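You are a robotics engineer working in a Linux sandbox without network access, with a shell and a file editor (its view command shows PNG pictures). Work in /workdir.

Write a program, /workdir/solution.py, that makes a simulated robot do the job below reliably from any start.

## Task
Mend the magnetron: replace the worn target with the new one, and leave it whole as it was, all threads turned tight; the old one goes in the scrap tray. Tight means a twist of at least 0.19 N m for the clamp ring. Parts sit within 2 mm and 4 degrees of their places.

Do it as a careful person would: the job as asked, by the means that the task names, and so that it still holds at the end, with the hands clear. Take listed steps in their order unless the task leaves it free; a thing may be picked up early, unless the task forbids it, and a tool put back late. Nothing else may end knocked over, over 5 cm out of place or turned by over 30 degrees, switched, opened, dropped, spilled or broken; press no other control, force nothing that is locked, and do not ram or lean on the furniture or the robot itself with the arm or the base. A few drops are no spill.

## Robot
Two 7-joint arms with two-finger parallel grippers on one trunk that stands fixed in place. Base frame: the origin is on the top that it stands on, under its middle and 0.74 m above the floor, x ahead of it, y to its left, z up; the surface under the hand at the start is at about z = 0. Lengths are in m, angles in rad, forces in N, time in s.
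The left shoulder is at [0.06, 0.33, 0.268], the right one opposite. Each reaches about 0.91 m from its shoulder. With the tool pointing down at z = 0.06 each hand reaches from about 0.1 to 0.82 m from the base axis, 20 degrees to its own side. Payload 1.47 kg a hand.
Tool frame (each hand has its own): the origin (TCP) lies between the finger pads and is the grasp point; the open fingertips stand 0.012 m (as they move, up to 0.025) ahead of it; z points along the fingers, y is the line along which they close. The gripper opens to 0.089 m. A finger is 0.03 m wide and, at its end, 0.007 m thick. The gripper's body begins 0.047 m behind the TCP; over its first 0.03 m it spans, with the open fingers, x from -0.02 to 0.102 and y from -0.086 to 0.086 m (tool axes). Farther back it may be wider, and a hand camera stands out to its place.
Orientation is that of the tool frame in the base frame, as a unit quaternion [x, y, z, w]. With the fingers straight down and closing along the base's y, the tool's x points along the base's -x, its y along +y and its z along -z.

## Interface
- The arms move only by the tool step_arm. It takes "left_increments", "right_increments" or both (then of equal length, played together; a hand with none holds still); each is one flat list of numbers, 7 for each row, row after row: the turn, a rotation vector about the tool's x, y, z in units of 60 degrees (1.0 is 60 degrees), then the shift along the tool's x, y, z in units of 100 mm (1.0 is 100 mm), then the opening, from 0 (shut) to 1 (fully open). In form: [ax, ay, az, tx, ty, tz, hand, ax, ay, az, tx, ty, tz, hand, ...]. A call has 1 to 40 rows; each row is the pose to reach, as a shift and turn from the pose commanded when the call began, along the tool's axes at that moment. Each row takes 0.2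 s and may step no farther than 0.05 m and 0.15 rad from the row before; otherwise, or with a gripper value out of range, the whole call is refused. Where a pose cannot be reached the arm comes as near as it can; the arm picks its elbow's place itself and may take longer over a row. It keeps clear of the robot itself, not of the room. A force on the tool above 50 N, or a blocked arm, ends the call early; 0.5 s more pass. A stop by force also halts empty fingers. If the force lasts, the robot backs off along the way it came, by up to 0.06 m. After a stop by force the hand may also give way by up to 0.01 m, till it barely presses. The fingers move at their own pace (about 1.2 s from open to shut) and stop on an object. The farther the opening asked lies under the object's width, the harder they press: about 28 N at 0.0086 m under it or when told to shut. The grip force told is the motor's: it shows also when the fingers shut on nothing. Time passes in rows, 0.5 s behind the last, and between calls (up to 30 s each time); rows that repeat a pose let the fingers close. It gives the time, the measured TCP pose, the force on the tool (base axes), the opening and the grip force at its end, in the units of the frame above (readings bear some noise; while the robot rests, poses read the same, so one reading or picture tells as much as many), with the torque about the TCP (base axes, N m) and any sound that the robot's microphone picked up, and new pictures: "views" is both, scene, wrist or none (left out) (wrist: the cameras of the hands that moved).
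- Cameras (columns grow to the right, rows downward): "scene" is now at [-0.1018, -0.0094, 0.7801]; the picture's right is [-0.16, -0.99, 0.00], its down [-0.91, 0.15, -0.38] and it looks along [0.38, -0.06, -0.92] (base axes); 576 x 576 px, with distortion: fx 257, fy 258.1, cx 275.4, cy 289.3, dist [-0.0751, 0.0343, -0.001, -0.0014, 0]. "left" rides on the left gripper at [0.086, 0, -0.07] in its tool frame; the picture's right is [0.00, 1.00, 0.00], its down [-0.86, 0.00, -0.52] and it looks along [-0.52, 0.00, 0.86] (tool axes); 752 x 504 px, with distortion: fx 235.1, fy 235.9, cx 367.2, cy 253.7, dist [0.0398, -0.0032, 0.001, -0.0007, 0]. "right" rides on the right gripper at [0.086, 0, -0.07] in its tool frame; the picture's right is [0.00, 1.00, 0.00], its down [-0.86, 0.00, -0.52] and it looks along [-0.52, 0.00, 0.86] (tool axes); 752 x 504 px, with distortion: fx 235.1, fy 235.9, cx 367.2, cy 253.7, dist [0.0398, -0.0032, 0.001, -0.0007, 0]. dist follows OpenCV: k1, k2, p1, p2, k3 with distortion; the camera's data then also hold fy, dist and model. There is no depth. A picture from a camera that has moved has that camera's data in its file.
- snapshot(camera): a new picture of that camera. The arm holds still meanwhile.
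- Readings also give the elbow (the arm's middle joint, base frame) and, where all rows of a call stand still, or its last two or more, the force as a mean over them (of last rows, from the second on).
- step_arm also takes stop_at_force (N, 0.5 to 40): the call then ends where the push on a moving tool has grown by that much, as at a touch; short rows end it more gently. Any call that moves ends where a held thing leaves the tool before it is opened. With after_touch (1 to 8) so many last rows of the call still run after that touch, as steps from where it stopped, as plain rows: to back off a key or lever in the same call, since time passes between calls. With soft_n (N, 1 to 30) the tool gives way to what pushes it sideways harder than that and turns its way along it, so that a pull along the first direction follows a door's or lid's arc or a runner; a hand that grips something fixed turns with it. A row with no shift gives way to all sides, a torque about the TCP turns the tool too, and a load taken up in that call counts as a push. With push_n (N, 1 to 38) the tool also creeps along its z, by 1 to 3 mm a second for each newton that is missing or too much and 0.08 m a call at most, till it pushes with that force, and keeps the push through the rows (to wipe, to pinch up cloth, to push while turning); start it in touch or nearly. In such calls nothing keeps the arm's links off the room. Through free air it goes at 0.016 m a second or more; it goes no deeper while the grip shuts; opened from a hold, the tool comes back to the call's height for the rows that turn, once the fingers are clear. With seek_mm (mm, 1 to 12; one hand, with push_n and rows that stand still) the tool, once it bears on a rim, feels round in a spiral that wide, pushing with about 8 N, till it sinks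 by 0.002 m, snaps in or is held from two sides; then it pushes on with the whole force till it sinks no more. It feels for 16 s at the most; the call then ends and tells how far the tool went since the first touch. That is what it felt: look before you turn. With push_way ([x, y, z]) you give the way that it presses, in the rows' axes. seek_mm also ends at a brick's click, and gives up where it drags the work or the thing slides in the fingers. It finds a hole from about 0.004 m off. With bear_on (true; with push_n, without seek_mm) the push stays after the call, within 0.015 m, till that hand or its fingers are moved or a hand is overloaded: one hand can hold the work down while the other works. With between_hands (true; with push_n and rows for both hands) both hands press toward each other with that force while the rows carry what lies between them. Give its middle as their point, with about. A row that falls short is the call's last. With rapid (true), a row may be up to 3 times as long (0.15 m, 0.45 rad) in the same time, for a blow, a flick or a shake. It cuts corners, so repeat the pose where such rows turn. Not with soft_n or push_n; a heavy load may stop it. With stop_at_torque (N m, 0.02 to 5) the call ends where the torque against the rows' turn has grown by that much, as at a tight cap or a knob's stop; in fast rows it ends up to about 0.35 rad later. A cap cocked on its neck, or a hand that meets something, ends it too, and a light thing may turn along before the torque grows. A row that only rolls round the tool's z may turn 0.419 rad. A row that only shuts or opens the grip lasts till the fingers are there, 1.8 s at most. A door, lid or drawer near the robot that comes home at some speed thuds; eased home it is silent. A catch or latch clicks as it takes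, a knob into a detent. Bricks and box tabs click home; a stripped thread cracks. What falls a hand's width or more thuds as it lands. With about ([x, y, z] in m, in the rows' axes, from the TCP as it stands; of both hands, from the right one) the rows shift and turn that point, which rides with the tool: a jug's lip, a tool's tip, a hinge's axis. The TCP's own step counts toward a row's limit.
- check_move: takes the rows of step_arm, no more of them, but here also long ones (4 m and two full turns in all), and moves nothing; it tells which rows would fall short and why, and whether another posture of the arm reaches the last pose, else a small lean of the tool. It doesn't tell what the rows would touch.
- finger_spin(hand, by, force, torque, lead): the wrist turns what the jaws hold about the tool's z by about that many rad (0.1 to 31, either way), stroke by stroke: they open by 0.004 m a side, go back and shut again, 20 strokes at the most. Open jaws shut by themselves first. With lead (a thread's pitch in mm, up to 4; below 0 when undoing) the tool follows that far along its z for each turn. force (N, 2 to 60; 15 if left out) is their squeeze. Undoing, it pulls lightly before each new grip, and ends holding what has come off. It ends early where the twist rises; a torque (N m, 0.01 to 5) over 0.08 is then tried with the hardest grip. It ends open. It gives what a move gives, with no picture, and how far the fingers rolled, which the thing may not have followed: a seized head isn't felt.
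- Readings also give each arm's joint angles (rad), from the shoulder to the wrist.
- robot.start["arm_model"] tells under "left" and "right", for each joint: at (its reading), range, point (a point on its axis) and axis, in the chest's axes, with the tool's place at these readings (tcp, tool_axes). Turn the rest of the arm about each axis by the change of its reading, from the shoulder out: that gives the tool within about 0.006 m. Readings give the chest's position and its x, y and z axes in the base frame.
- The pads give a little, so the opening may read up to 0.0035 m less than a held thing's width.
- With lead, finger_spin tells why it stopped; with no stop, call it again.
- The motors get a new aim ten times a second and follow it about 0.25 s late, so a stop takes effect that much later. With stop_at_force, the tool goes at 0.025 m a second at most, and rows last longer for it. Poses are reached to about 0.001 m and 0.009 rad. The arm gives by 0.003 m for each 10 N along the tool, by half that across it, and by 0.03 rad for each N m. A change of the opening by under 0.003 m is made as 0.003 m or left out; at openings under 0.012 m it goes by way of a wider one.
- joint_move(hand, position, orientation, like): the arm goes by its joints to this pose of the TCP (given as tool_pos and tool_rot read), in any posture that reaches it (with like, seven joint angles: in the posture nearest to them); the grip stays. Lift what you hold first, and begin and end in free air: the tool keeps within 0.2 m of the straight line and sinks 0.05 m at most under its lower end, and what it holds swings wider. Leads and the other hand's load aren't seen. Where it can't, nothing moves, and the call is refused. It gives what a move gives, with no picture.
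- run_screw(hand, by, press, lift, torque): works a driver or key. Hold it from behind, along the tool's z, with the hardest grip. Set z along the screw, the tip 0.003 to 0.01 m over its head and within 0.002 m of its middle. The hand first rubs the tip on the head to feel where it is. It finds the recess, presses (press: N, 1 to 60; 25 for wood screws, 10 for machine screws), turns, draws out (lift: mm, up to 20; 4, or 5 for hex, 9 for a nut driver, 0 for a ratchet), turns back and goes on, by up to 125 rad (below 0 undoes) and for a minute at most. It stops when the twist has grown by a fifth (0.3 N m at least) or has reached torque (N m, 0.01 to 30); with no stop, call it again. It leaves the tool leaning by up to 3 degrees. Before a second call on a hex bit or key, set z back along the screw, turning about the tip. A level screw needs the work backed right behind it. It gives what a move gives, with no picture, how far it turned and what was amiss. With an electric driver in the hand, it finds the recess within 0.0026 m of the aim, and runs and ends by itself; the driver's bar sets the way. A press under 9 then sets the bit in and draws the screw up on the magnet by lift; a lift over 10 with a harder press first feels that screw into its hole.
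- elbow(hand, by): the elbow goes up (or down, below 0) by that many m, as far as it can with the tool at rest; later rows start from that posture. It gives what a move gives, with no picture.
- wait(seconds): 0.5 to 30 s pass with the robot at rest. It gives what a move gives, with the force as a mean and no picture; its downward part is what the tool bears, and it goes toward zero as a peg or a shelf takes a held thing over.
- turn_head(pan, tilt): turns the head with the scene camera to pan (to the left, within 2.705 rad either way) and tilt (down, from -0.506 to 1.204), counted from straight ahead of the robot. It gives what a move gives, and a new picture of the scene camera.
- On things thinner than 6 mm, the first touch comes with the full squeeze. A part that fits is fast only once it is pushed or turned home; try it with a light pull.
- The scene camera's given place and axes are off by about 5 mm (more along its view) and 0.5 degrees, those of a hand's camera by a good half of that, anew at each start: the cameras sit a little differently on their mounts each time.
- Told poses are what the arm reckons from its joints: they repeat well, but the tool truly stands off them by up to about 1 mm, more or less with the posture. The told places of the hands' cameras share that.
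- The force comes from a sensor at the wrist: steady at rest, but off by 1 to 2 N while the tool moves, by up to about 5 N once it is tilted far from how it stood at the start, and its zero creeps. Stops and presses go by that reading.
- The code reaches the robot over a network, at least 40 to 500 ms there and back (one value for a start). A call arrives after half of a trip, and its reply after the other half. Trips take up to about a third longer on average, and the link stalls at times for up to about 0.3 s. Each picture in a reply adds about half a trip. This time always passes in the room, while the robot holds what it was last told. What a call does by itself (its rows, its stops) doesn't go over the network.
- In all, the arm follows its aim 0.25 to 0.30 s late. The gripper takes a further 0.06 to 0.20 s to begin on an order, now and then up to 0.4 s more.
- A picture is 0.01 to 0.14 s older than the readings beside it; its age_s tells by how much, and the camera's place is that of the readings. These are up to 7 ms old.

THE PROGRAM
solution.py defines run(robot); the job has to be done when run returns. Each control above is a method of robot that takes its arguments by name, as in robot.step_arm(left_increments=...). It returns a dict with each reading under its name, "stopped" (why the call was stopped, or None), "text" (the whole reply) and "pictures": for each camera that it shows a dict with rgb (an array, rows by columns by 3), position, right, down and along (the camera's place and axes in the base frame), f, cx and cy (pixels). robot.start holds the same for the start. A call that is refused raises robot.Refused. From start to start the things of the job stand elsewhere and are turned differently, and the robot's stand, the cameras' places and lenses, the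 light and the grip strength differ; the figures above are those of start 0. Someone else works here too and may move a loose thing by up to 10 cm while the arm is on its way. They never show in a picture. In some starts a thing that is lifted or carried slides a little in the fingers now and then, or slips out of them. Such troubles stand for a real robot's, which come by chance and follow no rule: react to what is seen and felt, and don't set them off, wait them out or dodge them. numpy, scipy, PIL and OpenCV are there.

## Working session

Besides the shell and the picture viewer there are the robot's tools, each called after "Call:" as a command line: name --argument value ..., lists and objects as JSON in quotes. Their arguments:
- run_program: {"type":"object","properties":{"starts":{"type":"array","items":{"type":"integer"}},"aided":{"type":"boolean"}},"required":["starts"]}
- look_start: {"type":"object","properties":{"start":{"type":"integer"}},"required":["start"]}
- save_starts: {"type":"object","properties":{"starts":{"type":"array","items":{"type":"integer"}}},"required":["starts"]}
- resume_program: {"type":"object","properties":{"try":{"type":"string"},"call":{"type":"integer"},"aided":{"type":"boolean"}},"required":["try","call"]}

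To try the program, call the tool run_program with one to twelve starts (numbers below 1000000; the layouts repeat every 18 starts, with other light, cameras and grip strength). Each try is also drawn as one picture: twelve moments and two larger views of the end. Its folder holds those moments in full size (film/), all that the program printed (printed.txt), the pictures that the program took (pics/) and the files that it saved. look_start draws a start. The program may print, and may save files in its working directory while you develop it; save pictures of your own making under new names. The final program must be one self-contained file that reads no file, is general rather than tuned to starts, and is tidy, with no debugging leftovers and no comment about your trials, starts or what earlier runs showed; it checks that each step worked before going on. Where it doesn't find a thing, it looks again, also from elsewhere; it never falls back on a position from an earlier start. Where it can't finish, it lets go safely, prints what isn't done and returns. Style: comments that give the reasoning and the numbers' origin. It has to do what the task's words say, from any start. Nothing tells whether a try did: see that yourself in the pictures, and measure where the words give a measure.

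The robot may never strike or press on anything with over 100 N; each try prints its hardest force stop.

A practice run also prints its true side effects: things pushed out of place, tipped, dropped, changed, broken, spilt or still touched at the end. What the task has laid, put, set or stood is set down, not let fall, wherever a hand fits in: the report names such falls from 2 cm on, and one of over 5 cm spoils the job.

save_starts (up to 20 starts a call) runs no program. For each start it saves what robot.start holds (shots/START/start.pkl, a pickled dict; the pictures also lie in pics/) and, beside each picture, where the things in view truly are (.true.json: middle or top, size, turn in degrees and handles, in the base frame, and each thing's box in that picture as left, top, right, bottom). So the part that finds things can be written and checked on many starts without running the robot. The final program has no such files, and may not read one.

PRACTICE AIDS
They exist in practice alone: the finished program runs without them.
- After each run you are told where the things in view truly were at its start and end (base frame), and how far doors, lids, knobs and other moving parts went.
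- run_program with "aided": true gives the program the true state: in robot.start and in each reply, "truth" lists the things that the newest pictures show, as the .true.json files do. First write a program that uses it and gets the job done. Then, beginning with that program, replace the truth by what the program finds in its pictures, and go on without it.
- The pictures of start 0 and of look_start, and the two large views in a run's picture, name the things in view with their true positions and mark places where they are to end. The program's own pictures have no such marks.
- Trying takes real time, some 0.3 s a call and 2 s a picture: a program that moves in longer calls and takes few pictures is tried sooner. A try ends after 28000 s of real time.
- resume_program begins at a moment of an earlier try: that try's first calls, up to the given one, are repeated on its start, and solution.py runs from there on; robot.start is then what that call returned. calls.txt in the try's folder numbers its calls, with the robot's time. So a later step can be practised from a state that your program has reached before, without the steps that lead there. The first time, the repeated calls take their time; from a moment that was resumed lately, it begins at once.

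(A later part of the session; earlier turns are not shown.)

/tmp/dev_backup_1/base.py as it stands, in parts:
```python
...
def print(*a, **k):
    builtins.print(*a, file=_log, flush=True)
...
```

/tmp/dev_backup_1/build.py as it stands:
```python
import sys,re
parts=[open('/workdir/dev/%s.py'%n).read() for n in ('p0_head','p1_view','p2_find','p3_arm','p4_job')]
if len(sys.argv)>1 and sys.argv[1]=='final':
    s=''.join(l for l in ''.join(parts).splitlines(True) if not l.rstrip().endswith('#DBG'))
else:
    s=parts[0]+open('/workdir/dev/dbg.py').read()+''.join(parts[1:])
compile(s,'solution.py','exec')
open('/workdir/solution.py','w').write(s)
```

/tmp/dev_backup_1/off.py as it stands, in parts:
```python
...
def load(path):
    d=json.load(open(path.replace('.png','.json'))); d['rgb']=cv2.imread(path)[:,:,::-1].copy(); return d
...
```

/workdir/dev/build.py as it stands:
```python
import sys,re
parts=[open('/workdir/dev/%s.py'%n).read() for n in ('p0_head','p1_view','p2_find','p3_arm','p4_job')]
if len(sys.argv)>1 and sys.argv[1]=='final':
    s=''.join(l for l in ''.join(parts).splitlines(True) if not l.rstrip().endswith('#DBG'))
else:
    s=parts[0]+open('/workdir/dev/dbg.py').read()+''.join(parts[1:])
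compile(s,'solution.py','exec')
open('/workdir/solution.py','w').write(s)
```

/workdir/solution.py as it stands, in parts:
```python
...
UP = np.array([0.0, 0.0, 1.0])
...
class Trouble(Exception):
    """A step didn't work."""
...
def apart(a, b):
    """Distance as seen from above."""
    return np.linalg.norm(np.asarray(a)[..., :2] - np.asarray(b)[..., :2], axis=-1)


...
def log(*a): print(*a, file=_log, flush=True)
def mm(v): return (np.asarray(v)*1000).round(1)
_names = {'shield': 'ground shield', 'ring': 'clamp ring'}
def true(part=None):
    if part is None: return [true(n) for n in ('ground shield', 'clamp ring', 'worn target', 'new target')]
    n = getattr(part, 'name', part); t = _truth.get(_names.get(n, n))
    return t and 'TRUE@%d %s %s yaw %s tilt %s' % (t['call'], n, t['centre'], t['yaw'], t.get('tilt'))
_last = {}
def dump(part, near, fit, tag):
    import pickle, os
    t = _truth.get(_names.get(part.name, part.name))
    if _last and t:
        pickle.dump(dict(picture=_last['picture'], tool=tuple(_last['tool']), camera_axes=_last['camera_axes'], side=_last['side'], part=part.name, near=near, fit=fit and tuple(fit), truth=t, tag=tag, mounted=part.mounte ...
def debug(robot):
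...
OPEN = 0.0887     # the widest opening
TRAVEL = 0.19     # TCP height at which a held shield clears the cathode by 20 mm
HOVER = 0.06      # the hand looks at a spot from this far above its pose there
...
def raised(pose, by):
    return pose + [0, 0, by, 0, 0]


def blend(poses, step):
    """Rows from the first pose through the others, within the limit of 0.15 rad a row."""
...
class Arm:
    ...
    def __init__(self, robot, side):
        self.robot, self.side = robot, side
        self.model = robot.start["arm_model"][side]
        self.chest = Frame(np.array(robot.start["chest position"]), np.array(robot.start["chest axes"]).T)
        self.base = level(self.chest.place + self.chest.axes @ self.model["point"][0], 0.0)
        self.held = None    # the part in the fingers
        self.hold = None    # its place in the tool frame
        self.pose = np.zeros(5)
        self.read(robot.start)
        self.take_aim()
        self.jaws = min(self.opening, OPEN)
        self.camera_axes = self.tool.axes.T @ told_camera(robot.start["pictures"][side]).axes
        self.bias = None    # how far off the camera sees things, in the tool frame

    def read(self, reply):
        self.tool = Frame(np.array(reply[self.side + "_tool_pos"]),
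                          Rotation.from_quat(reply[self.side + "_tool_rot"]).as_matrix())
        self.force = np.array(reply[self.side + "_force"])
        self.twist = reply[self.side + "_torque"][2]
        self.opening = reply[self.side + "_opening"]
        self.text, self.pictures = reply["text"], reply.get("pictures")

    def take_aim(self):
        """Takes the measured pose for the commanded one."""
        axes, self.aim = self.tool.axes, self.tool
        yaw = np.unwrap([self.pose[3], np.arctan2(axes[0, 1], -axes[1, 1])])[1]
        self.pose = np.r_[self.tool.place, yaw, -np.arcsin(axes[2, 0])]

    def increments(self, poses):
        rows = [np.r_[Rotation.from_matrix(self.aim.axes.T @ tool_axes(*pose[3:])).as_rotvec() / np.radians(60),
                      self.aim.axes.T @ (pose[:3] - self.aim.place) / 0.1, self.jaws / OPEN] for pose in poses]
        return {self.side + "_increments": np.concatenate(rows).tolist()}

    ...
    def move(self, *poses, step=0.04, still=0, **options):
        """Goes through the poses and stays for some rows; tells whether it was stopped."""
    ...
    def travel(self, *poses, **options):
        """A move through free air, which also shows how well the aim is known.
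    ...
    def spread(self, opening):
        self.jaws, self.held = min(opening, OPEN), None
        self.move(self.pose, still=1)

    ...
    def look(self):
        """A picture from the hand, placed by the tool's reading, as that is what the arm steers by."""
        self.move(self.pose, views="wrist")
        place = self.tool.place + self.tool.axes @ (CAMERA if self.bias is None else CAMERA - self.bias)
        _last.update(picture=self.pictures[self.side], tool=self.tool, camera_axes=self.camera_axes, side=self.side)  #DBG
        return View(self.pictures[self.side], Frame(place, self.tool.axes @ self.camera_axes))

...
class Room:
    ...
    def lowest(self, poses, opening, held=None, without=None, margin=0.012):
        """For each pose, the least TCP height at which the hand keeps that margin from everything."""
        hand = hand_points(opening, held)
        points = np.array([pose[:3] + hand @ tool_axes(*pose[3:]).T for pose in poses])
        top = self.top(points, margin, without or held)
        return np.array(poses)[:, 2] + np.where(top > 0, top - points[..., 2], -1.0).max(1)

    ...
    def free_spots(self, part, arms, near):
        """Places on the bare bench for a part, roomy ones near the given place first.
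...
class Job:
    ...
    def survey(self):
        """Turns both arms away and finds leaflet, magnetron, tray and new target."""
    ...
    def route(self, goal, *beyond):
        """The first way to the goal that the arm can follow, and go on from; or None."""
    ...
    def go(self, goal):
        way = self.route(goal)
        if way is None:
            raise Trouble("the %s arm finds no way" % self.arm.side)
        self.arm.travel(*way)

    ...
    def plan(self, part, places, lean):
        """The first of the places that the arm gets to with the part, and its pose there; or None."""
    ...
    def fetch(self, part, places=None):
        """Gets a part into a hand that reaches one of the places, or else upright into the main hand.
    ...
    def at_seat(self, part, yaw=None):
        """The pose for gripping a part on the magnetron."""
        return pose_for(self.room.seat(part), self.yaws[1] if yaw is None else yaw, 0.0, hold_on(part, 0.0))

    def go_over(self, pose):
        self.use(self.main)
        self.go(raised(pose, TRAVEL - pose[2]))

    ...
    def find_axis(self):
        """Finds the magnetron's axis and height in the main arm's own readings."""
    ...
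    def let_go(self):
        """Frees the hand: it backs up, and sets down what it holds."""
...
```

```bash
cd /workdir && grep -n "" runs/017_start1/log.txt | sed -n '200,260p' | cut -c1-260; cat runs/017_start1/printed.txt
```

```text
200:      #165 t=313.4 r [ 366.4 -330.6  438.7] e [0. 0. 0.] yaw -0 tilt [-0.  -0.1] F [ 0.6  0.  -0.2] Tz 0.0 op 0.0637 0.0 {'swing': [0.0, -0.497, 0.0, 1.897, -0.002, 1.742, 0.0]}
201:      #166 t=314.4 r [ 366.5 -330.6  438.7] e [0.1 0.  0. ] yaw -0 tilt [-0.  -0.1] F [ 0.5  0.  -0.1] Tz 0.0 op 0.0584 0.0 
202:      check [0.291 0.381 0.024 3.142 0.15 ] right hand would fall short: row 2, 3 (row 2: the arm would meet the robot's body; short by 0.074 m and 0.873 rad; no clear posture reaches the last pose from here; it does with the tool turned by [0.
203:      check [0.291 0.38  0.024 3.403 0.15 ] right hand would fall short: row 2, 3 (row 2: joint 7 at its end (1 is at the shoulder); short by 0.053 m and 0.611 rad; another posture of the arm reaches the last pose)
204:      #169 t=315.7 r [ 366.5 -330.6  438.8] e [0.1 0.  0.1] yaw -0 tilt [-0.  -0.1] F [ 0.5  0.  -0.1] Tz 0.0 op 0.0584 0.0 
205:      check [0.287 0.379 0.026 3.403 0.3  ] right hand would fall short: row 2, 3 (row 2: the arm would meet the robot's body; short by 0.058 m and 0.663 rad; no clear posture reaches the last pose from here; it does with the tool turned by [0.
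206:      check [0.287 0.381 0.026 3.142 0.3  ] right hand would fall short: row 2, 3 (row 2: the arm would meet the robot's body; short by 0.078 m and 0.925 rad; no clear posture reaches the last pose from here; it does with the tool turned by [0.
207:      check [0.288 0.377 0.026 3.665 0.3  ] right hand would fall short: row 2, 3 (row 2: the arm would meet the robot's body; short by 0.037 m and 0.419 rad; another posture of the arm reaches the last pose)
208:      #173 t=317.2 r [ 366.5 -330.6  438.8] e [0.1 0.  0.1] yaw -0 tilt [-0.  -0.1] F [ 0.5  0.  -0.2] Tz 0.01 op 0.0584 0.0 
209:      check [0.291 0.381 0.024 3.142 0.15 ] right hand would fall short: row 2, 3 (row 2: the arm would meet the robot's body; short by 0.074 m and 0.873 rad; no clear posture reaches the last pose from here; it does with the tool turned by [0.
210:      check [0.291 0.38  0.024 3.403 0.15 ] right hand would fall short: row 2, 3 (row 2: joint 7 at its end (1 is at the shoulder); short by 0.053 m and 0.611 rad; another posture of the arm reaches the last pose)
211:      #176 t=318.6 r [ 366.5 -330.6  438.8] e [0.1 0.  0.1] yaw -0 tilt [-0.  -0.1] F [ 0.5  0.  -0.2] Tz 0.0 op 0.0584 0.0 
212:      check [0.287 0.379 0.026 3.403 0.3  ] right hand would fall short: row 2, 3 (row 2: the arm would meet the robot's body; short by 0.058 m and 0.663 rad; no clear posture reaches the last pose from here; it does with the tool turned by [0.
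213:      check [0.287 0.381 0.026 3.142 0.3  ] right hand would fall short: row 2, 3 (row 2: the arm would meet the robot's body; short by 0.078 m and 0.925 rad; no clear posture reaches the last pose from here; it does with the tool turned by [0.
214:      check [0.288 0.377 0.026 3.665 0.3  ] right hand would fall short: row 2, 3 (row 2: the arm would meet the robot's body; short by 0.037 m and 0.419 rad; another posture of the arm reaches the last pose)
215:!! TROUBLE Trouble('neither arm reaches the worn target') 
216:== scrap_worn_target
217:      #180 t=320.5 r [ 366.5 -330.6  438.7] e [0.1 0.  0. ] yaw -0 tilt [-0.  -0.1] F [ 0.5  0.  -0.1] Tz 0.01 op 0.0704 0.1 
218:      #181 t=321.3 r [ 366.5 -330.6  438.7] e [0.1 0.  0. ] yaw -0 tilt [-0.  -0.1] F [ 0.5  0.  -0.2] Tz 0.0 op 0.0704 0.1 
219:      #182 t=322.8 r [ 366.4 -330.6  438.7] e [0. 0. 0.] yaw -0 tilt [-0.  -0.1] F [ 0.6  0.  -0.1] Tz 0.0 op 0.0584 0.0 
220:      check [0.291 0.381 0.024 3.142 0.15 ] right hand would fall short: row 2, 3 (row 2: the arm would meet the robot's body; short by 0.074 m and 0.873 rad; no clear posture reaches the last pose from here; it does with the tool turned by [0.
221:      check [0.291 0.38  0.024 3.403 0.15 ] right hand would fall short: row 2, 3 (row 2: joint 7 at its end (1 is at the shoulder); short by 0.053 m and 0.611 rad; another posture of the arm reaches the last pose)
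222:      #185 t=324.1 r [ 366.4 -330.6  438.7] e [0. 0. 0.] yaw -0 tilt [-0.  -0.1] F [ 0.6 -0.1 -0.1] Tz -0.01 op 0.0584 0.0 
223:      check [0.287 0.379 0.026 3.403 0.3  ] right hand would fall short: row 2, 3 (row 2: the arm would meet the robot's body; short by 0.058 m and 0.663 rad; no clear posture reaches the last pose from here; it does with the tool turned by [0.
224:      check [0.287 0.381 0.026 3.142 0.3  ] right hand would fall short: row 2, 3 (row 2: the arm would meet the robot's body; short by 0.078 m and 0.925 rad; no clear posture reaches the last pose from here; it does with the tool turned by [0.
225:      check [0.288 0.377 0.026 3.665 0.3  ] right hand would fall short: row 2, 3 (row 2: the arm would meet the robot's body; short by 0.037 m and 0.419 rad; another posture of the arm reaches the last pose)
226:      #189 t=325.6 r [ 366.4 -330.6  438.7] e [0. 0. 0.] yaw -0 tilt [-0.  -0.1] F [ 0.6  0.  -0.2] Tz 0.01 op 0.0584 0.0 
227:      check [0.291 0.381 0.024 3.142 0.15 ] right hand would fall short: row 2, 3 (row 2: the arm would meet the robot's body; short by 0.074 m and 0.873 rad; no clear posture reaches the last pose from here; it does with the tool turned by [0.
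228:      check [0.291 0.38  0.024 3.403 0.15 ] right hand would fall short: row 2, 3 (row 2: joint 7 at its end (1 is at the shoulder); short by 0.053 m and 0.611 rad; another posture of the arm reaches the last pose)
229:      #192 t=326.9 r [ 366.4 -330.6  438.7] e [0. 0. 0.] yaw -0 tilt [-0.  -0.1] F [ 0.6  0.  -0.2] Tz 0.0 op 0.0584 0.0 
230:      check [0.287 0.379 0.026 3.403 0.3  ] right hand would fall short: row 2, 3 (row 2: the arm would meet the robot's body; short by 0.058 m and 0.663 rad; no clear posture reaches the last pose from here; it does with the tool turned by [0.
231:      check [0.287 0.381 0.026 3.142 0.3  ] right hand would fall short: row 2, 3 (row 2: the arm would meet the robot's body; short by 0.078 m and 0.925 rad; no clear posture reaches the last pose from here; it does with the tool turned by [0.
232:      check [0.288 0.377 0.026 3.665 0.3  ] right hand would fall short: row 2, 3 (row 2: the arm would meet the robot's body; short by 0.037 m and 0.419 rad; another posture of the arm reaches the last pose)
233:!! TROUBLE Trouble('neither arm reaches the worn target') 
234:== scrap_worn_target
235:      #196 t=328.8 r [ 366.4 -330.6  438.6] e [ 0.   0.  -0.1] yaw -0 tilt [-0.  -0.1] F [ 0.6  0.  -0.3] Tz -0.01 op 0.0704 0.0 
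236:      #197 t=329.6 r [ 366.4 -330.6  438.6] e [ 0.   0.  -0.1] yaw -0 tilt [-0.  -0.1] F [ 0.5  0.  -0.2] Tz 0.0 op 0.0704 0.1 
237:      #198 t=331.1 r [ 366.4 -330.6  438.6] e [ 0.   0.  -0.1] yaw -0 tilt [-0.  -0.1] F [ 0.6  0.  -0.2] Tz 0.0 op 0.0584 0.1 
238:      check [0.291 0.381 0.024 3.142 0.15 ] right hand would fall short: row 2, 3 (row 2: the arm would meet the robot's body; short by 0.074 m and 0.873 rad; no clear posture reaches the last pose from here; it does with the tool turned by [0.
239:      check [0.291 0.38  0.024 3.403 0.15 ] right hand would fall short: row 2, 3 (row 2: joint 7 at its end (1 is at the shoulder); short by 0.053 m and 0.611 rad; another posture of the arm reaches the last pose)
240:      #201 t=332.4 r [ 366.4 -330.6  438.6] e [ 0.   0.  -0.1] yaw -0 tilt [-0.  -0.1] F [ 0.5  0.  -0.2] Tz 0.01 op 0.0584 0.1 
241:      check [0.287 0.379 0.026 3.403 0.3  ] right hand would fall short: row 2, 3 (row 2: the arm would meet the robot's body; short by 0.058 m and 0.663 rad; no clear posture reaches the last pose from here; it does with the tool turned by [0.
242:      check [0.287 0.381 0.026 3.142 0.3  ] right hand would fall short: row 2, 3 (row 2: the arm would meet the robot's body; short by 0.078 m and 0.925 rad; no clear posture reaches the last pose from here; it does with the tool turned by [0.
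243:      check [0.288 0.377 0.026 3.665 0.3  ] right hand would fall short: row 2, 3 (row 2: the arm would meet the robot's body; short by 0.037 m and 0.419 rad; another posture of the arm reaches the last pose)
244:      #205 t=334.0 r [ 366.4 -330.6  438.6] e [ 0.   0.  -0.1] yaw -0 tilt [-0.  -0.1] F [ 0.5  0.  -0.3] Tz 0.0 op 0.0584 0.0 
245:      check [0.291 0.381 0.024 3.142 0.15 ] right hand would fall short: row 2, 3 (row 2: the arm would meet the robot's body; short by 0.074 m and 0.873 rad; no clear posture reaches the last pose from here; it does with the tool turned by [0.
246:      check [0.291 0.38  0.024 3.403 0.15 ] right hand would fall short: row 2, 3 (row 2: joint 7 at its end (1 is at the shoulder); short by 0.053 m and 0.611 rad; another posture of the arm reaches the last pose)
247:      #208 t=335.4 r [ 366.4 -330.6  438.6] e [ 0.   0.  -0.1] yaw -0 tilt [-0.  -0.1] F [ 0.6 -0.1 -0.3] Tz 0.0 op 0.0584 0.0 
248:      check [0.287 0.379 0.026 3.403 0.3  ] right hand would fall short: row 2, 3 (row 2: the arm would meet the robot's body; short by 0.058 m and 0.663 rad; no clear posture reaches the last pose from here; it does with the tool turned by [0.
249:      check [0.287 0.381 0.026 3.142 0.3  ] right hand would fall short: row 2, 3 (row 2: the arm would meet the robot's body; short by 0.078 m and 0.925 rad; no clear posture reaches the last pose from here; it does with the tool turned by [0.
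250:      check [0.288 0.377 0.026 3.665 0.3  ] right hand would fall short: row 2, 3 (row 2: the arm would meet the robot's body; short by 0.037 m and 0.419 rad; another posture of the arm reaches the last pose)
251:!! TROUBLE Trouble('neither arm reaches the worn target') 
252:== scrap_worn_target
253:      #212 t=337.3 r [ 366.4 -330.6  438.5] e [ 0.   0.  -0.2] yaw -0 tilt [-0.  -0.1] F [ 0.5  0.  -0.2] Tz 0.01 op 0.0704 0.0 
254:      #213 t=338.1 r [ 366.4 -330.6  438.5] e [ 0.   0.  -0.2] yaw -0 tilt [-0.  -0.1] F [ 0.5  0.  -0.3] Tz 0.0 op 0.0704 0.0 
255:      #214 t=339.4 r [ 366.4 -330.6  438.5] e [ 0.   0.  -0.2] yaw -0 tilt [-0.  -0.1] F [ 0.5 -0.1 -0.2] Tz -0.01 op 0.0584 0.0 
256:      check [0.291 0.381 0.024 3.142 0.15 ] right hand would fall short: row 2, 3 (row 2: the arm would meet the robot's body; short by 0.074 m and 0.873 rad; no clear posture reaches the last pose from here; it does with the tool turned by [0.
257:      check [0.291 0.38  0.024 3.403 0.15 ] right hand would fall short: row 2, 3 (row 2: joint 7 at its end (1 is at the shoulder); short by 0.053 m and 0.611 rad; another posture of the arm reaches the last pose)
258:      #217 t=340.7 r [ 366.4 -330.6  438.5] e [ 0.   0.  -0.2] yaw -0 tilt [-0.  -0.1] F [ 0.6 -0.1 -0.3] Tz 0.01 op 0.0584 0.1 
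259:      check [0.287 0.379 0.026 3.403 0.3  ] right hand would fall short: row 2, 3 (row 2: the arm would meet the robot's body; short by 0.058 m and 0.663 rad; no clear posture reaches the last pose from here; it does with the tool turned by [0.
260:      check [0.287 0.381 0.026 3.142 0.3  ] right hand would fall short: row 2, 3 (row 2: the arm would meet the robot's body; short by 0.078 m and 0.925 rad; no clear posture reaches the last pose from here; it does with the tool turned by [0.
Stopped: neither arm reaches the worn target. Not done: scrapping the worn target, fitting the new target, tightening the clamp ring, pressing the shield home.
```

View /workdir/runs/017_start1/film.png

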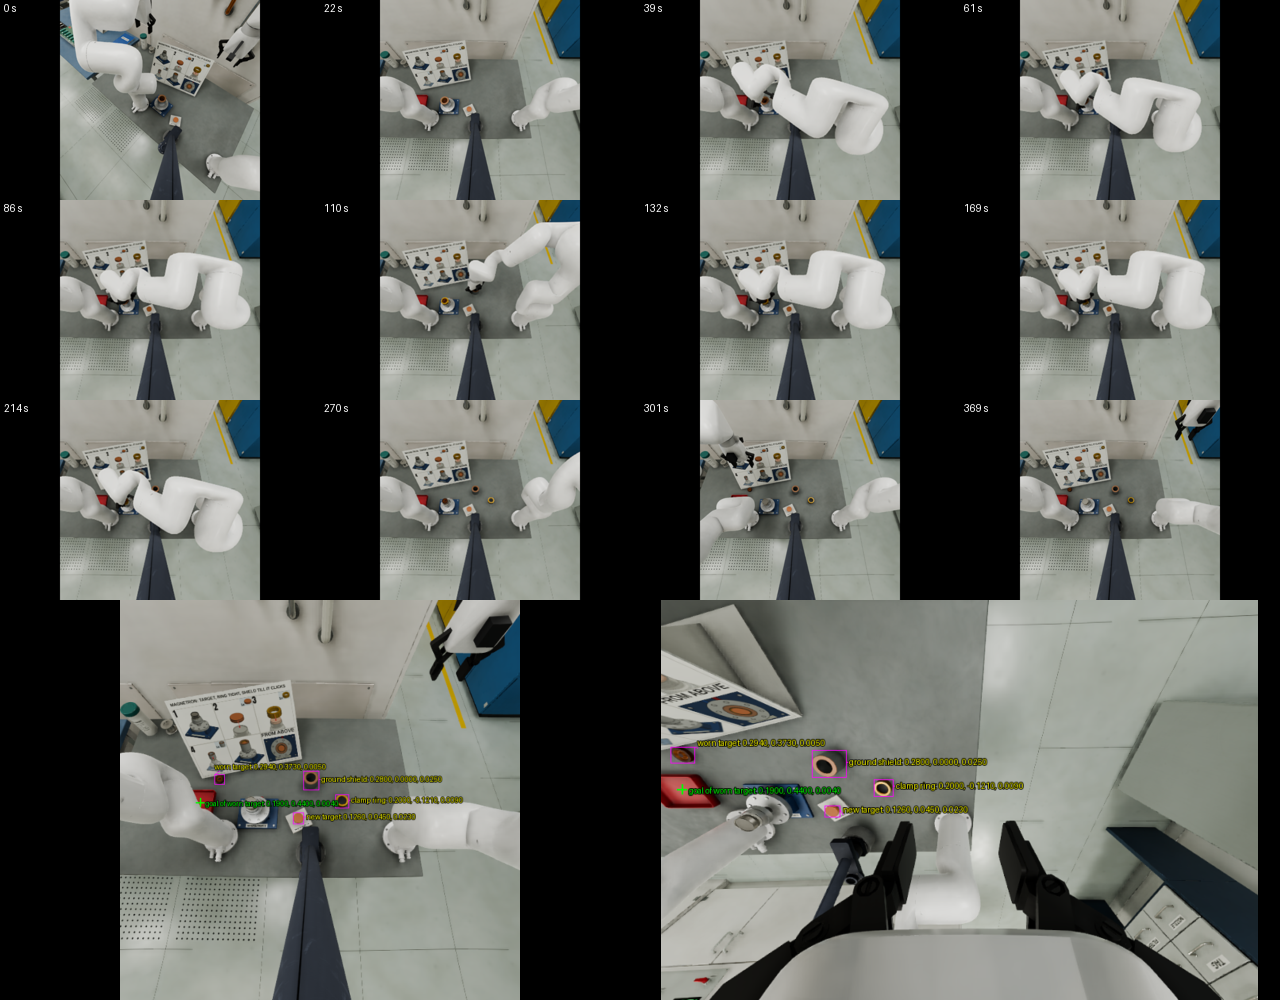

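```bash
cd /workdir && for d in runs/0*_start*; do f=$d/log.txt; [ -f $f ] || f=$d/printed.txt; n=$(grep -c "held thing left" $f); echo "$d $n lines=$(wc -l < $f)"; done; for d in runs/0*_start*; do f=$d/log.txt; [ -f $f ] || f=$d/printed.txt; if grep -q "held thing left" $f; then echo "### $d"; grep -v "check \[" $f | grep -B3 -A2 "held thing left" | cut -c1-250 | head -24; fi; done
```

```text
runs/002_start0 0 lines=34
runs/003_start0 0 lines=60
runs/004_start0 0 lines=38
runs/005_start0 0 lines=28
runs/006_start0 0 lines=24
runs/007_start0 0 lines=81
runs/008_start0 1 lines=38
runs/009_start0 0 lines=12
runs/009_start1 0 lines=25
runs/009_start10 0 lines=12
runs/009_start2 0 lines=25
runs/009_start20 0 lines=25
runs/009_start21 0 lines=25
runs/009_start22 0 lines=25
runs/009_start23 0 lines=25
runs/010_start1 0 lines=13
runs/011_start10 0 lines=30
runs/012_start0 2 lines=537
runs/013_start0 0 lines=5
runs/013_start1 0 lines=5
runs/014_start0 1 lines=522
runs/014_start1 0 lines=140
runs/015_start1 0 lines=40
runs/015_start2 0 lines=38
runs/016_start1 1 lines=247
runs/016_start10 3 lines=695
runs/016_start2 0 lines=247
runs/016_start3 0 lines=229
runs/016_start4 1 lines=215
runs/016_start8 1 lines=487
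runs/017_start1 1 lines=323
runs/017_start2 1 lines=532
runs/017_start4 1 lines=395
### runs/008_start0
press t=568.4 l [ 150.3 -100.3  153.9] yaw 135.0 tilt [ 0.4 -0. ] F [-2.   4.9 13. ] T [ 0.17 -0.06  0.06] op 0.0409 gf 2.7 
press t=569.6 l [ 150.3 -100.3  153.8] yaw 135.0 tilt [ 0.4 -0. ] F [-2.5  5.4 14.9] T [ 0.24 -0.08  0.06] op 0.0409 gf 2.8 
press t=571.4 l [ 150.3 -101.4  153.4] yaw 134.8 tilt [ 0.2 -0.1] F [-2.1  3.1 13.9] T [ 0.14 -0.03  0.04] op 0.0415 gf 2.5 
press t=572.7 l [ 151.  -101.5  154.7] yaw 134.8 tilt [ 0. -0.] F [0.  2.1 5.2] T [ 0.06 -0.04  0.  ] op 0.0313 gf 1.7  stopped in row 1 (left hand): the held thing left the tool; the commanded pose is now the measured one
press t=573.9 l [ 150.  -102.6  153.8] yaw 134.8 tilt [0.  0.1] F [-0.9  1.1  4.8] T [ 0.08 -0.07  0.03] op 0.04 gf 0.7 
press t=575.1 l [ 150.3 -102.3  153.7] yaw 134.8 tilt [ 0.1 -0. ] F [-0.5  1.2  6.2] T [ 0.11 -0.12  0.01] op 0.04 gf 1.3 
### runs/012_start0
   hold [-1.6  1.9 -7.4] nominal [ 0.   0.  -7.9]
      #51 t=80.8 l [148.6 -99.4 140.7] e [-0.6  0.7 -0.9] yaw -44 tilt [-0.2  0.2] F [ 0.7  2.2 -3.8] Tz 0.05 op 0.058 27.2  heard: pop
      #52 t=82.9 l [ 149.1 -100.5  210.6] e [-0.1 -0.4  0.6] yaw -44 tilt [-0.1 -0.1] F [ 0.  -0.1 -2.3] Tz 0.0 op 0.058 27.6 
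      #54 t=85.5 l [319.5 -79.1 102.4] e [-0.5  0.9  0.3] yaw -45 tilt [-0.1  0.3] F [-0.3 -0.2  0.1] Tz 0.0 op 0.0409 1.5  heard: thud stopped in row 7 (left hand): the held thing left the tool; the commanded pose is now the measured one
!! TROUBLE Lost('the shield slipped out of the fingers') ['TRUE@54 ground shield [0.359, -0.029, 0.025] yaw -91.0 tilt 0', 'TRUE@54 clamp ring [0.15, -0.1, 0.121] yaw -90.0 tilt 0', 'TRUE@54 worn target [0.15, -0.1, 0.123] yaw -90.0 tilt 0', 'TRUE@54
      #55 t=87.3 l [319.6 -79.2 102.2] e [ 0.1 -0.1 -0.2] yaw -45 tilt [-0.2  0.2] F [ 0.  -0.3  0. ] Tz 0.0 op 0.0531 0.0 
--
      #435 t=764.1 l [ 149.3 -102.2  159.2] e [-0.4 -1.7  8.2] yaw -45 tilt [-0.   0.3] F [-2.8  3.8 17.8] Tz 0.0 op 0.0383 3.6 
      #436 t=765.3 l [ 149.3 -102.3  159.2] e [-0.4 -1.8  9.2] yaw -45 tilt [-0.   0.3] F [-1.9  4.2 18.1] Tz -0.02 op 0.0383 3.3 
      #437 t=766.6 l [ 148.5 -102.3  158.5] e [-1.2 -1.8  9.5] yaw -45 tilt [0.2 0.3] F [-3.5  6.  19.6] Tz 0.01 op 0.0389 3.7  heard: snap
      #438 t=768.1 l [ 149.5 -100.9  166.4] e [ -0.2  -0.4 -12.6] yaw -45 tilt [0.  0.1] F [ 0.2  0.  -0.6] Tz 0.0 op 0.0412 0.0  stopped in row 4 (left hand): the held thing left the tool; the commanded pose is now the measured one
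      #439 t=769.1 l [ 149.  -100.   182.7] e [-0.2  0.1 -0.4] yaw -45 tilt [0.  0.1] F [ 0.   0.1 -0.7] Tz -0.01 op 0.0412 0.0 
      #440 t=770.3 l [ 149.  -100.2  182.7] e [-0.2 -0.1 -0.4] yaw -45 tilt [0.  0.1] F [ 0.   0.  -0.7] Tz -0.01 op 0.0412 0.1 
### runs/014_start0
      #315 t=710.9 l [ 151.4 -100.8  159.4] e [ 0.4 -2.   8.7] yaw -45 tilt [ 0.2 -0.1] F [-2.   4.6 18.2] Tz -0.02 op 0.0383 4.8 
      #316 t=712.3 l [ 151.4 -100.7  159.4] e [ 0.4 -1.9  9.7] yaw -45 tilt [ 0.2 -0.1] F [-2.   4.6 18.3] Tz -0.01 op 0.0383 4.7 
      #317 t=713.5 l [ 151.  -100.3  158.5] e [-0.  -1.5  9.8] yaw -45 tilt [0.3 0. ] F [-2.7  8.2 21.4] Tz -0.03 op 0.0389 6.1  heard: snap
      #318 t=714.9 l [150.6 -99.3 166.5] e [ -0.4  -0.5 -12.2] yaw -45 tilt [ 0.1 -0. ] F [-0.3  0.2 -0.6] Tz 0.0 op 0.0409 0.1  stopped in row 4 (left hand): the held thing left the tool; the commanded pose is now the measured one
      #319 t=716.6 l [151.5 -99.2 178.8] e [ 0.5 -0.4  0.1] yaw -45 tilt [ 0.1 -0. ] F [ 0.1  0.2 -0.6] Tz 0.0 op 0.0409 0.0 
      #320 t=717.6 l [151.1 -98.5 183.8] e [0.1 0.3 0.7] yaw -45 tilt [ 0.1 -0. ] F [ 0.   0.3 -0.7] Tz 0.0 op 0.0409 0.0 
### runs/016_start1
      #176 t=337.9 l [362.4 -59.6  28.6] e [-0.2 -0.5  0.1] yaw -22 tilt [0.2 0.2] F [-0.1  0.1  0.1] Tz 0.01 op 0.0579 0.0 {'stop_at_force': 5}
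      #177 t=339.6 l [362.5 -59.3  28.9] e [-0.1 -0.2  0.4] yaw -22 tilt [0.3 0.2] F [0.2 0.7 0.4] Tz 0.0 op 0.0376 28.4 
      #178 t=341.1 l [362.4 -59.2  88.2] e [-0.2 -0.1 -0.3] yaw -22 tilt [0.2 0.2] F [ 0.1  0.2 -1.1] Tz 0.0 op 0.0376 27.3 
      #191 t=346.0 l [210.9 408.2 114.2] e [ 15.9 -49.8  21.7] yaw -2 tilt [ 0.2 -0.1] F [0.4 0.3 0.5] Tz 0.0 op 0.0 22.3  heard: thud stopped in row 15 (left hand): the held thing left the tool; the commanded pose is now the measured one
!! TROUBLE Lost('the worn target slipped out of the fingers') ['TRUE@191 ground shield [0.279, 0.04, 0.025] yaw -1.0 tilt 0', 'TRUE@191 clamp ring [0.201, -0.08, 0.009] yaw 57.0 tilt 0', 'TRUE@191 worn target [0.222, 0.313, 0.005] yaw -9.0 tilt 180',
      #192 t=347.0 l [211.  408.3 114.2] e [0.1 0.1 0. ] yaw -2 tilt [0.2 0.1] F [ 0.   0.4 -0.3] Tz 0.01 op 0.012 0.0 
### runs/016_start10
      #350 t=540.6 l [320.1  78.8  26.2] e [ 0.1 -0.6 -0.3] yaw -22 tilt [ 0.1 -0.1] F [0.  0.2 0. ] Tz 0.01 op 0.0688 0.0 {'stop_at_force': 5}
      #351 t=542.6 l [319.9  79.   26.3] e [-0.1 -0.4 -0.2] yaw -23 tilt [-0.3  0.3] F [0.3 0.3 0.2] Tz 0.01 op 0.048 27.2 
      #352 t=544.3 l [319.8  79.2  86.9] e [-0.2 -0.2  0.4] yaw -23 tilt [-0.3  0.3] F [ 0.3  0.4 -0.7] Tz 0.01 op 0.048 27.7 
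      #353 t=546.1 l [266.   43.  197.4] e [115.4  42.6 -12.6] yaw 8 tilt [0.1 0.1] F [-0.1 -0.4  0. ] Tz 0.0 op 0.0035 1.6  heard: thud stopped in row 5 (left hand): the held thing left the tool; the commanded pose is now the measured one
!! TROUBLE Lost('the ring slipped out of the fingers') ['TRUE@353 ground shield [0.299, -0.14, 0.025] yaw 180.0 tilt 0', 'TRUE@353 clamp ring [0.296, 0.069, 0.009] yaw -85.0 tilt 0', 'TRUE@353 worn target [0.195, 0.218, 0.009] yaw -135.0 tilt 0', 'TR
      #354 t=547.4 l [266.1  43.1 197.6] e [0.1 0.1 0.2] yaw 8 tilt [0. 0.] F [0.5 0.2 0. ] Tz 0.01 op 0.016 0.0 
--
      #367 t=566.2 l [297.7  69.3  26.8] e [0.4 0.3 0.3] yaw -23 tilt [-0.1 -0.1] F [ 0.5  0.5 -0.3] Tz 0.0 op 0.0695 0.0 {'stop_at_force': 5}
      #368 t=568.2 l [297.5  68.8  25.9] e [ 0.2 -0.2 -0.6] yaw -23 tilt [ 0.2 -0. ] F [0.5 0.1 0.3] Tz 0.01 op 0.0488 27.5 
      #369 t=569.9 l [297.4  69.   87.2] e [0.1 0.  0.7] yaw -23 tilt [ 0.2 -0. ] F [ 0.5  0.7 -0.2] Tz 0.0 op 0.0455 1.0 
      #370 t=570.7 l [295.5  67.9  91.2] e [ 144.9   67.5 -118.8] yaw -21 tilt [ 0.2 -0. ] F [ 0.3 -0.1 -0.2] Tz 0.01 op 0.0 10.4  stopped in row 1 (left hand): the held thing left the tool; the commanded pose is now the measured one
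!! TROUBLE Lost('the ring slipped out of the fingers') ['TRUE@370 ground shield [0.299, -0.14, 0.025] yaw 180.0 tilt 0', 'TRUE@370 clamp ring [0.304, 0.071, 0.009] yaw -84.0 tilt 0', 'TRUE@370 worn target [0.195, 0.218, 0.009] yaw -135.0 tilt 0', 'TR
      #371 t=572.4 l [295.7  67.8  91.2] e [ 0.2 -0.1  0. ] yaw -21 tilt [ 0.2 -0.2] F [ 0.1  0.  -0.2] Tz 0.01 op 0.012 0.0 
--
      #483 t=823.5 l [151.4  -1.5 159.3] e [ 0.8 -1.9  9.5] yaw 45 tilt [-0.3  0.1] F [-0.3  5.3 19.2] Tz 0.0 op 0.0393 2.8 
      #484 t=824.7 l [151.4  -1.4 159.2] e [ 0.8 -1.8 10.4] yaw 45 tilt [-0.3  0. ] F [-1.   4.6 20.6] Tz -0.01 op 0.0393 3.7 
      #485 t=826.1 l [151.6  -1.  158.3] e [ 1.  -1.4 10.5] yaw 45 tilt [-0.4  0.3] F [-0.2  7.3 22.6] Tz -0.03 op 0.0395 4.1  heard: snap
      #486 t=827.5 l [150.2   0.5 167.5] e [ -0.4   0.1 -10.3] yaw 45 tilt [-0.3  0.1] F [-0.1  0.2 -0.1] Tz 0.01 op 0.0408 0.0  stopped in row 5 (left hand): the held thing left the tool; the commanded pose is now the measured one
      #487 t=829.0 l [150.4   0.4 178.1] e [-0.2 -0.   0.3] yaw 45 tilt [ 0.1 -0.1] F [0.4 0.  0.2] Tz 0.01 op 0.0408 0.0 
      #488 t=830.1 l [150.4   0.5 184.3] e [-0.2  0.1  0.6] yaw 45 tilt [0.2 0.1] F [ 0.2 -0.1  0. ] Tz 0.01 op 0.0408 0.0 
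### runs/016_start4
      #138 t=319.1 r [150.6 200.1 145.9] e [-0.3  0.2  0.3] yaw -45 tilt [-0.1  0. ] F [-0.2  0.6  0.5] Tz -0.01 op 0.0377 26.7 
      #139 t=321.8 r [150.5 200.1 162. ] e [-0.4  0.2  0.4] yaw -45 tilt [ 0. -0.] F [-0.1  0.2 -0.5] Tz -0.01 op 0.0377 27.5 
      #140 t=323.6 r [150.  200.  210.7] e [-0.9  0.1  0.7] yaw -45 tilt [-0.1  0. ] F [-0.2  0.4 -0.6] Tz -0.01 op 0.0377 26.4 
      #142 t=325.8 r [248.9 136.8 210.7] e [ 48.9  76.8 122.2] yaw -14 tilt [-0.1  0.2] F [-0.1  0.5  0.3] Tz -0.02 op 0.0096 1.7  stopped in row 5 (right hand): the held thing left the tool; the commanded pose is now the measured one
!! TROUBLE Lost('the worn target slipped out of the fingers') ['TRUE@142 ground shield [0.28, 0.041, 0.025] yaw -3.0 tilt 0', 'TRUE@142 clamp ring [0.281, -0.099, 0.009] yaw 34.0 tilt 0', 'TRUE@142 worn target [0.327, 0.18, 0.009] yaw 113.0 tilt 167'
      #143 t=327.0 r [248.7 136.8 210.6] e [-0.2  0.  -0.1] yaw -14 tilt [-0.1  0.2] F [-0.1  0.5  0.3] Tz -0.02 op 0.0221 0.1 
### runs/016_start8
      #318 t=668.7 l [ 150.9 -200.7  159. ] e [ 0.5 -0.8  8.1] yaw 45 tilt [-0.4  0.1] F [-1.   3.5 14.3] Tz 0.0 op 0.0415 3.2 
      #319 t=669.9 l [ 150.9 -200.7  158.9] e [ 0.5 -0.8  9. ] yaw 45 tilt [-0.4  0.1] F [-1.1  4.  15.8] Tz 0.0 op 0.0422 3.7 
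      #320 t=671.5 l [ 150.9 -201.6  156.9] e [ 0.5 -1.7  8. ] yaw 45 tilt [-0.   0.1] F [ 0.3  3.2 14.1] Tz -0.01 op 0.0425 2.7  heard: snap
      #321 t=672.8 l [ 150.3 -199.6  164. ] e [ -0.1   0.3 -14.9] yaw 45 tilt [-0.   0.1] F [-0.2 -1.1 -0.3] Tz 0.0 op 0.0377 0.1  stopped in row 4 (left hand): the held thing left the tool; the commanded pose is now the measured one
      #322 t=674.2 l [ 150.4 -199.3  179. ] e [-0.   0.6  0.1] yaw 45 tilt [-0.1 -0. ] F [-0.2 -1.3  0.1] Tz -0.01 op 0.0411 0.2 
      #323 t=675.1 l [ 150.3 -200.1  183.2] e [-0.1 -0.2 -0.2] yaw 45 tilt [-0.1  0.1] F [ 0.2 -1.1 -0.3] Tz 0.0 op 0.0411 0.0 
### runs/017_start1
      #145 t=287.3 l [150.  199.4 145.3] e [-0.4 -0.8 -0.1] yaw -30 tilt [-0.1  0.1] F [-0.4  0.2  0.2] Tz 0.0 op 0.0579 0.1 {'stop_at_force': 5}
      #146 t=289.1 l [150.1 199.7 145.3] e [-0.3 -0.5 -0.1] yaw -30 tilt [0.1 0.1] F [-0.3  0.3  0.1] Tz 0.0 op 0.0376 27.0 
      #147 t=290.9 l [149.8 199.7 160.9] e [-0.6 -0.5 -0.5] yaw -30 tilt [0.  0.1] F [ 0.   0.1 -0.6] Tz -0.01 op 0.0376 27.0  HELD worn target [ 0.  -0.3 17.9] tilt 0
      #152 t=293.3 l [230.1 294.  142.7] e [  32.1 -166.    50.7] yaw -8 tilt [-0.1 -0.1] F [-0.9  0.2  0. ] Tz 0.0 op 0.0051 1.3  HELD worn target [ 57.3 -85.5 120.4] tilt 48 stopped in row 7 (left hand): the held thing left the tool; the commanded 
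!! TROUBLE Lost('the worn target slipped out of the fingers') TRUE@152 worn target [0.299, 0.37, 0.017] yaw 34.0 tilt 48
== scrap_worn_target
### runs/017_start2
      #449 t=697.3 l [ 150.4 -201.8  159.4] e [ 0.7 -2.  12.4] yaw 45 tilt [-0.1 -0. ] F [-2.   5.6 21.8] Tz 0.03 op 0.0385 4.1  stops so far: 1
      #450 t=698.5 l [ 150.5 -201.3  158.4] e [ 0.8 -1.5 12.4] yaw 45 tilt [-0.1 -0. ] F [-1.   7.5 22.7] Tz -0.01 op 0.0385 4.9  heard: snap stops so far: 1
   pressed [-1.   7.5 22.7] True
      #451 t=700.1 l [ 149.8 -199.6  165.9] e [  0.1   0.2 -10.1] yaw 45 tilt [ 0.  -0.1] F [-0.2  0.1  0.3] Tz 0.02 op 0.0411 0.1  stops so far: 1 stopped in row 5 (left hand): the held thing left the tool; the commanded pose is now the measured one
      #452 t=701.5 l [ 149.7 -199.7  176. ] e [ 0.   0.1 -0. ] yaw 45 tilt [ 0.  -0.1] F [-0.2  0.   0.5] Tz 0.01 op 0.0411 0.1  stops so far: 1
      #453 t=702.5 l [ 149.8 -199.7  183.2] e [ 0.1  0.1 -0.2] yaw 45 tilt [ 0.  -0.1] F [-0.3 -0.2  0.4] Tz 0.01 op 0.0411 0.0  stops so far: 1
### runs/017_start4
      #313 t=663.8 r [151.5 201.7 159.4] e [ 0.8  2.  12.9] yaw -45 tilt [-0.1  0.3] F [-0.6 -4.9 21.3] Tz -0.02 op 0.0408 4.5 
      #314 t=665.0 r [152.  201.1 158.6] e [ 1.3  1.4 13.1] yaw -45 tilt [-0.4  0.2] F [ 0.  -7.1 22.1] Tz 0.0 op 0.0408 5.1  heard: snap
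   pressed [ 0.  -7.1 22.1] True
      #315 t=666.7 r [150.3 199.4 168.3] e [-0.4 -0.3 -7.2] yaw -45 tilt [-0.1  0.1] F [-0.4  0.7 -0.1] Tz -0.03 op 0.0421 0.1  stopped in row 5 (right hand): the held thing left the tool; the commanded pose is now the measured one
      #316 t=667.9 r [151.3 199.4 175.1] e [ 0.6 -0.3 -0.4] yaw -45 tilt [-0.1  0. ] F [-0.4  0.9 -0.1] Tz -0.02 op 0.0421 0.0 
      #317 t=668.9 r [151.2 199.7 183.8] e [0.5 0.  0.1] yaw -45 tilt [-0.1  0. ] F [-0.5  0.9  0. ] Tz -0.02 op 0.0421 0.0 
```

```bash
cd /workdir && python3 -c "
import pickle
s=pickle.load(open('shots/1/start.pkl','rb'))
for k,v in s['arm_model']['left'].items(): print(k,v)
"; ls shots/1 shots/1/pics; cat shots/1/pics/*scene.true.json | head -80
```

```text
at [-0.71768, -0.4859, 0.11222, 2.02074, 0.05236, 1.60343, 2.52514]
range [[-3.05433, 3.05433], [-2.02458, 2.05949], [-3.05433, 3.05433], [-0.05236, 3.15905], [-3.05433, 3.05433], [-1.65806, 3.10669], [-3.05433, 3.05433]]
point [[0.06, 0.33, 0.0], [0.06, 0.33, 0.0], [-0.0431, 0.24, 0.2591], [-0.0045, 0.2659, 0.2835], [0.275, 0.4591, 0.3722], [0.275, 0.4591, 0.3722], [0.3371, 0.5031, 0.2753]]
axis [[0.0, 0.0, -1.0], [-0.6577, 0.7533, 0.0], [0.3518, 0.3071, -0.8842], [-0.5789, 0.8137, 0.0523], [-0.8154, -0.578, -0.0333], [-0.5783, 0.8158, 0.0], [-0.0005, -0.0004, 1.0]]
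slides [False, False, False, False, False, False, False]
tcp [0.3372, 0.5031, 0.1255]
tool_axes [[-1.0, -0.0002, -0.0005], [-0.0002, 1.0, 0.0004], [0.0005, 0.0004, -1.0]]
shots/1:
pics
start.pkl

shots/1/pics:
000_left.json
000_left.png
000_left.true.json
000_right.json
000_right.png
000_right.true.json
000_scene.json
000_scene.png
000_scene.true.json
{"time_s": 0.0, "things": [{"name": "new target", "centre": [0.126, 0.045, 0.023], "size": [0.038, 0.038, 0.01], "yaw": -64.0, "tilt": 0, "foot_top_z": [0.018, 0.028], "box": [326, 337, 341, 353]}, {"name": "clamp ring", "centre": [0.15, 0.2, 0.121], "size": [0.049, 0.049, 0.018], "yaw": -90.0, "tilt": 0, "foot_top_z": [0.112, 0.13], "box": [286, 277, 301, 291]}, {"name": "ground shield", "centre": [0.15, 0.2, 0.11], "size": [0.058, 0.058, 0.05], "yaw": -90.0, "tilt": 0, "foot_top_z": [0.085, 0.135], "box": [281, 272, 306, 303]}, {"name": "worn target", "centre": [0.15, 0.2, 0.123], "size": [0.038, 0.038, 0.01], "yaw": -90.0, "tilt": 0, "foot_top_z": [0.118, 0.128], "box": [287, 279, 300, 291]}, {"name": "scrap", "top": [0.19, 0.44, 0.004], "size": [0.124, 0.094], "yaw": -90.0}, {"name": "leaflet", "centre": [0.435, 0.263, 0.133], "size": [0.42, 0.193, 0.265], "yaw": -77.0, "tilt": 0, "foot_top_z": [0.0, 0.265], "box": [260, 116, 447, 278]}, {"name": "scrap tray", "centre": [0.19, 0.44, 0.011], "size": [0.13, 0.1, 0.022], "yaw": -90.0, "tilt": 0, "foot_top_z": [0.0, 0.022]}]}
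```

```bash
cd /workdir && cp -r dev /tmp/dev_backup_2 && cat > dev/exp_drop.py <<'EOF'

def run(robot):
    import pickle
    debug(robot)
    job = Job(robot)
    rng = np.random.default_rng(int(abs(robot.start["left_tool_pos"][0]) * 1e6))
    job.survey(); job.find_axis()
    def shots(part, n):
        arm = job.arm
        arm.held = None; arm.take_aim(); arm.spread(OPEN)
        arm.move(raised(arm.pose, max(0.25 - arm.pose[2], 0)), still=8)
        for k, pose in enumerate((np.array([0.3, arm.base[1] * 0.3, 0.3, 0, 0]), None, None)):
            t = _truth[_names.get(part.name, part.name)]
            if pose is None:
                yaw = (-0.7, 0.7)[k - 1] + 0.3 * np.arctan2(t['centre'][1] - arm.base[1], t['centre'][0] - arm.base[0])
                pose = np.r_[min(t['centre'][0], 0.3), t['centre'][1], 0.16 if apart(t['centre'], job.room.cathode) < 0.15 else 0.11, yaw, 0]
                pose[2] = max(pose[2], job.room.lowest([pose], OPEN)[0])
            try: job.go(pose)
            except Trouble as e: log('nogo', e); continue
            arm.look()
            if k == 0: sc = robot.turn_head(pan=0.0, tilt=1.2)["pictures"]["scene"]
            t = _truth[_names.get(part.name, part.name)]
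            pickle.dump(dict(_last, tool=tuple(_last['tool']), bias=arm.bias, truth=dict(_truth), part=part.name, scene=sc if k == 0 else None), open('drop_%s_%d_%d.pkl' % (part.name.split()[0], n, k), 'wb'))
        t = _truth[_names.get(part.name, part.name)]
        part.place = np.array(t['centre']) + UP * part.height / 2
        log('LANDED', part.name, true(part), 'from axis', mm(apart(part.place, job.room.cathode)))
        return t
    def drop(part, goal, inward):
        arm = job.arm
        way = job.route(goal)
        if way is None: raise Trouble('no way')
        rows = blend([arm.pose, *way], 0.04)
        r = np.array([apart(row, job.room.cathode) for row in rows])
        ok = np.flatnonzero((r > 0.015) & (r < 0.22))
        k = rng.choice(ok)
        rows = rows[:k + 4]
        inc = arm.increments(rows)
        v = np.array(inc[arm.side + '_increments']).reshape(-1, 7)
        v[k:, 6] = (2 * part.radius + 0.008) / OPEN
        reply = robot.step_arm(**{arm.side + '_increments': v.ravel().tolist()})
        arm.read(reply)
        log('DROP', part.name, 'inward' if inward else 'outward', 'row r', mm(r[k]), 'z', mm(rows[k][2]))
    def cycle(part):
        for n in range(3):
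            arm = job.arm
            if n == 0 and part is not job.new:
                found = job.plan(part, job.room.free_spots(part, [arm], arm.pose), 0.0)
                drop(part, raised(found[1], HOVER), False)
            else:
                job.fetch(part)
                if n == 2:
                    job.go_over(job.at_seat(part)); job.arm.travel(raised(job.at_seat(part), 0.016 if part is not job.shield else 0.055))
                    found = job.plan(part, job.room.free_spots(part, [job.arm], job.arm.pose), 0.0)
                    drop(part, raised(found[1], HOVER), False)
                else:
                    low = job.at_seat(part)
                    drop(part, raised(low, TRAVEL - low[2]), True)
            t = shots(part, n)
            if 5 < t['tilt'] < 175 or (part.hole and t['tilt'] > 5): return
    def safe(part):
        try: cycle(part)
        except Exception as e:
            log('ENDED', repr(e))
            try: job.let_go()
            except Exception as e: log('ENDED2', repr(e))
    job.set_aside_real = job.set_aside
    for step, part in ((job.take_off_shield, job.shield), (job.take_off_ring, job.ring)):
        job.set_aside = lambda: None
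        step(); job.set_aside = job.set_aside_real
        safe(part)
    job.fetch(job.worn); safe(job.worn)
    safe(job.new)
EOF
python3 dev/build.py && cat dev/exp_drop.py >> solution.py && python3 -c "compile(open('solution.py').read(),'s','exec')"
```

```text
(no output)
```

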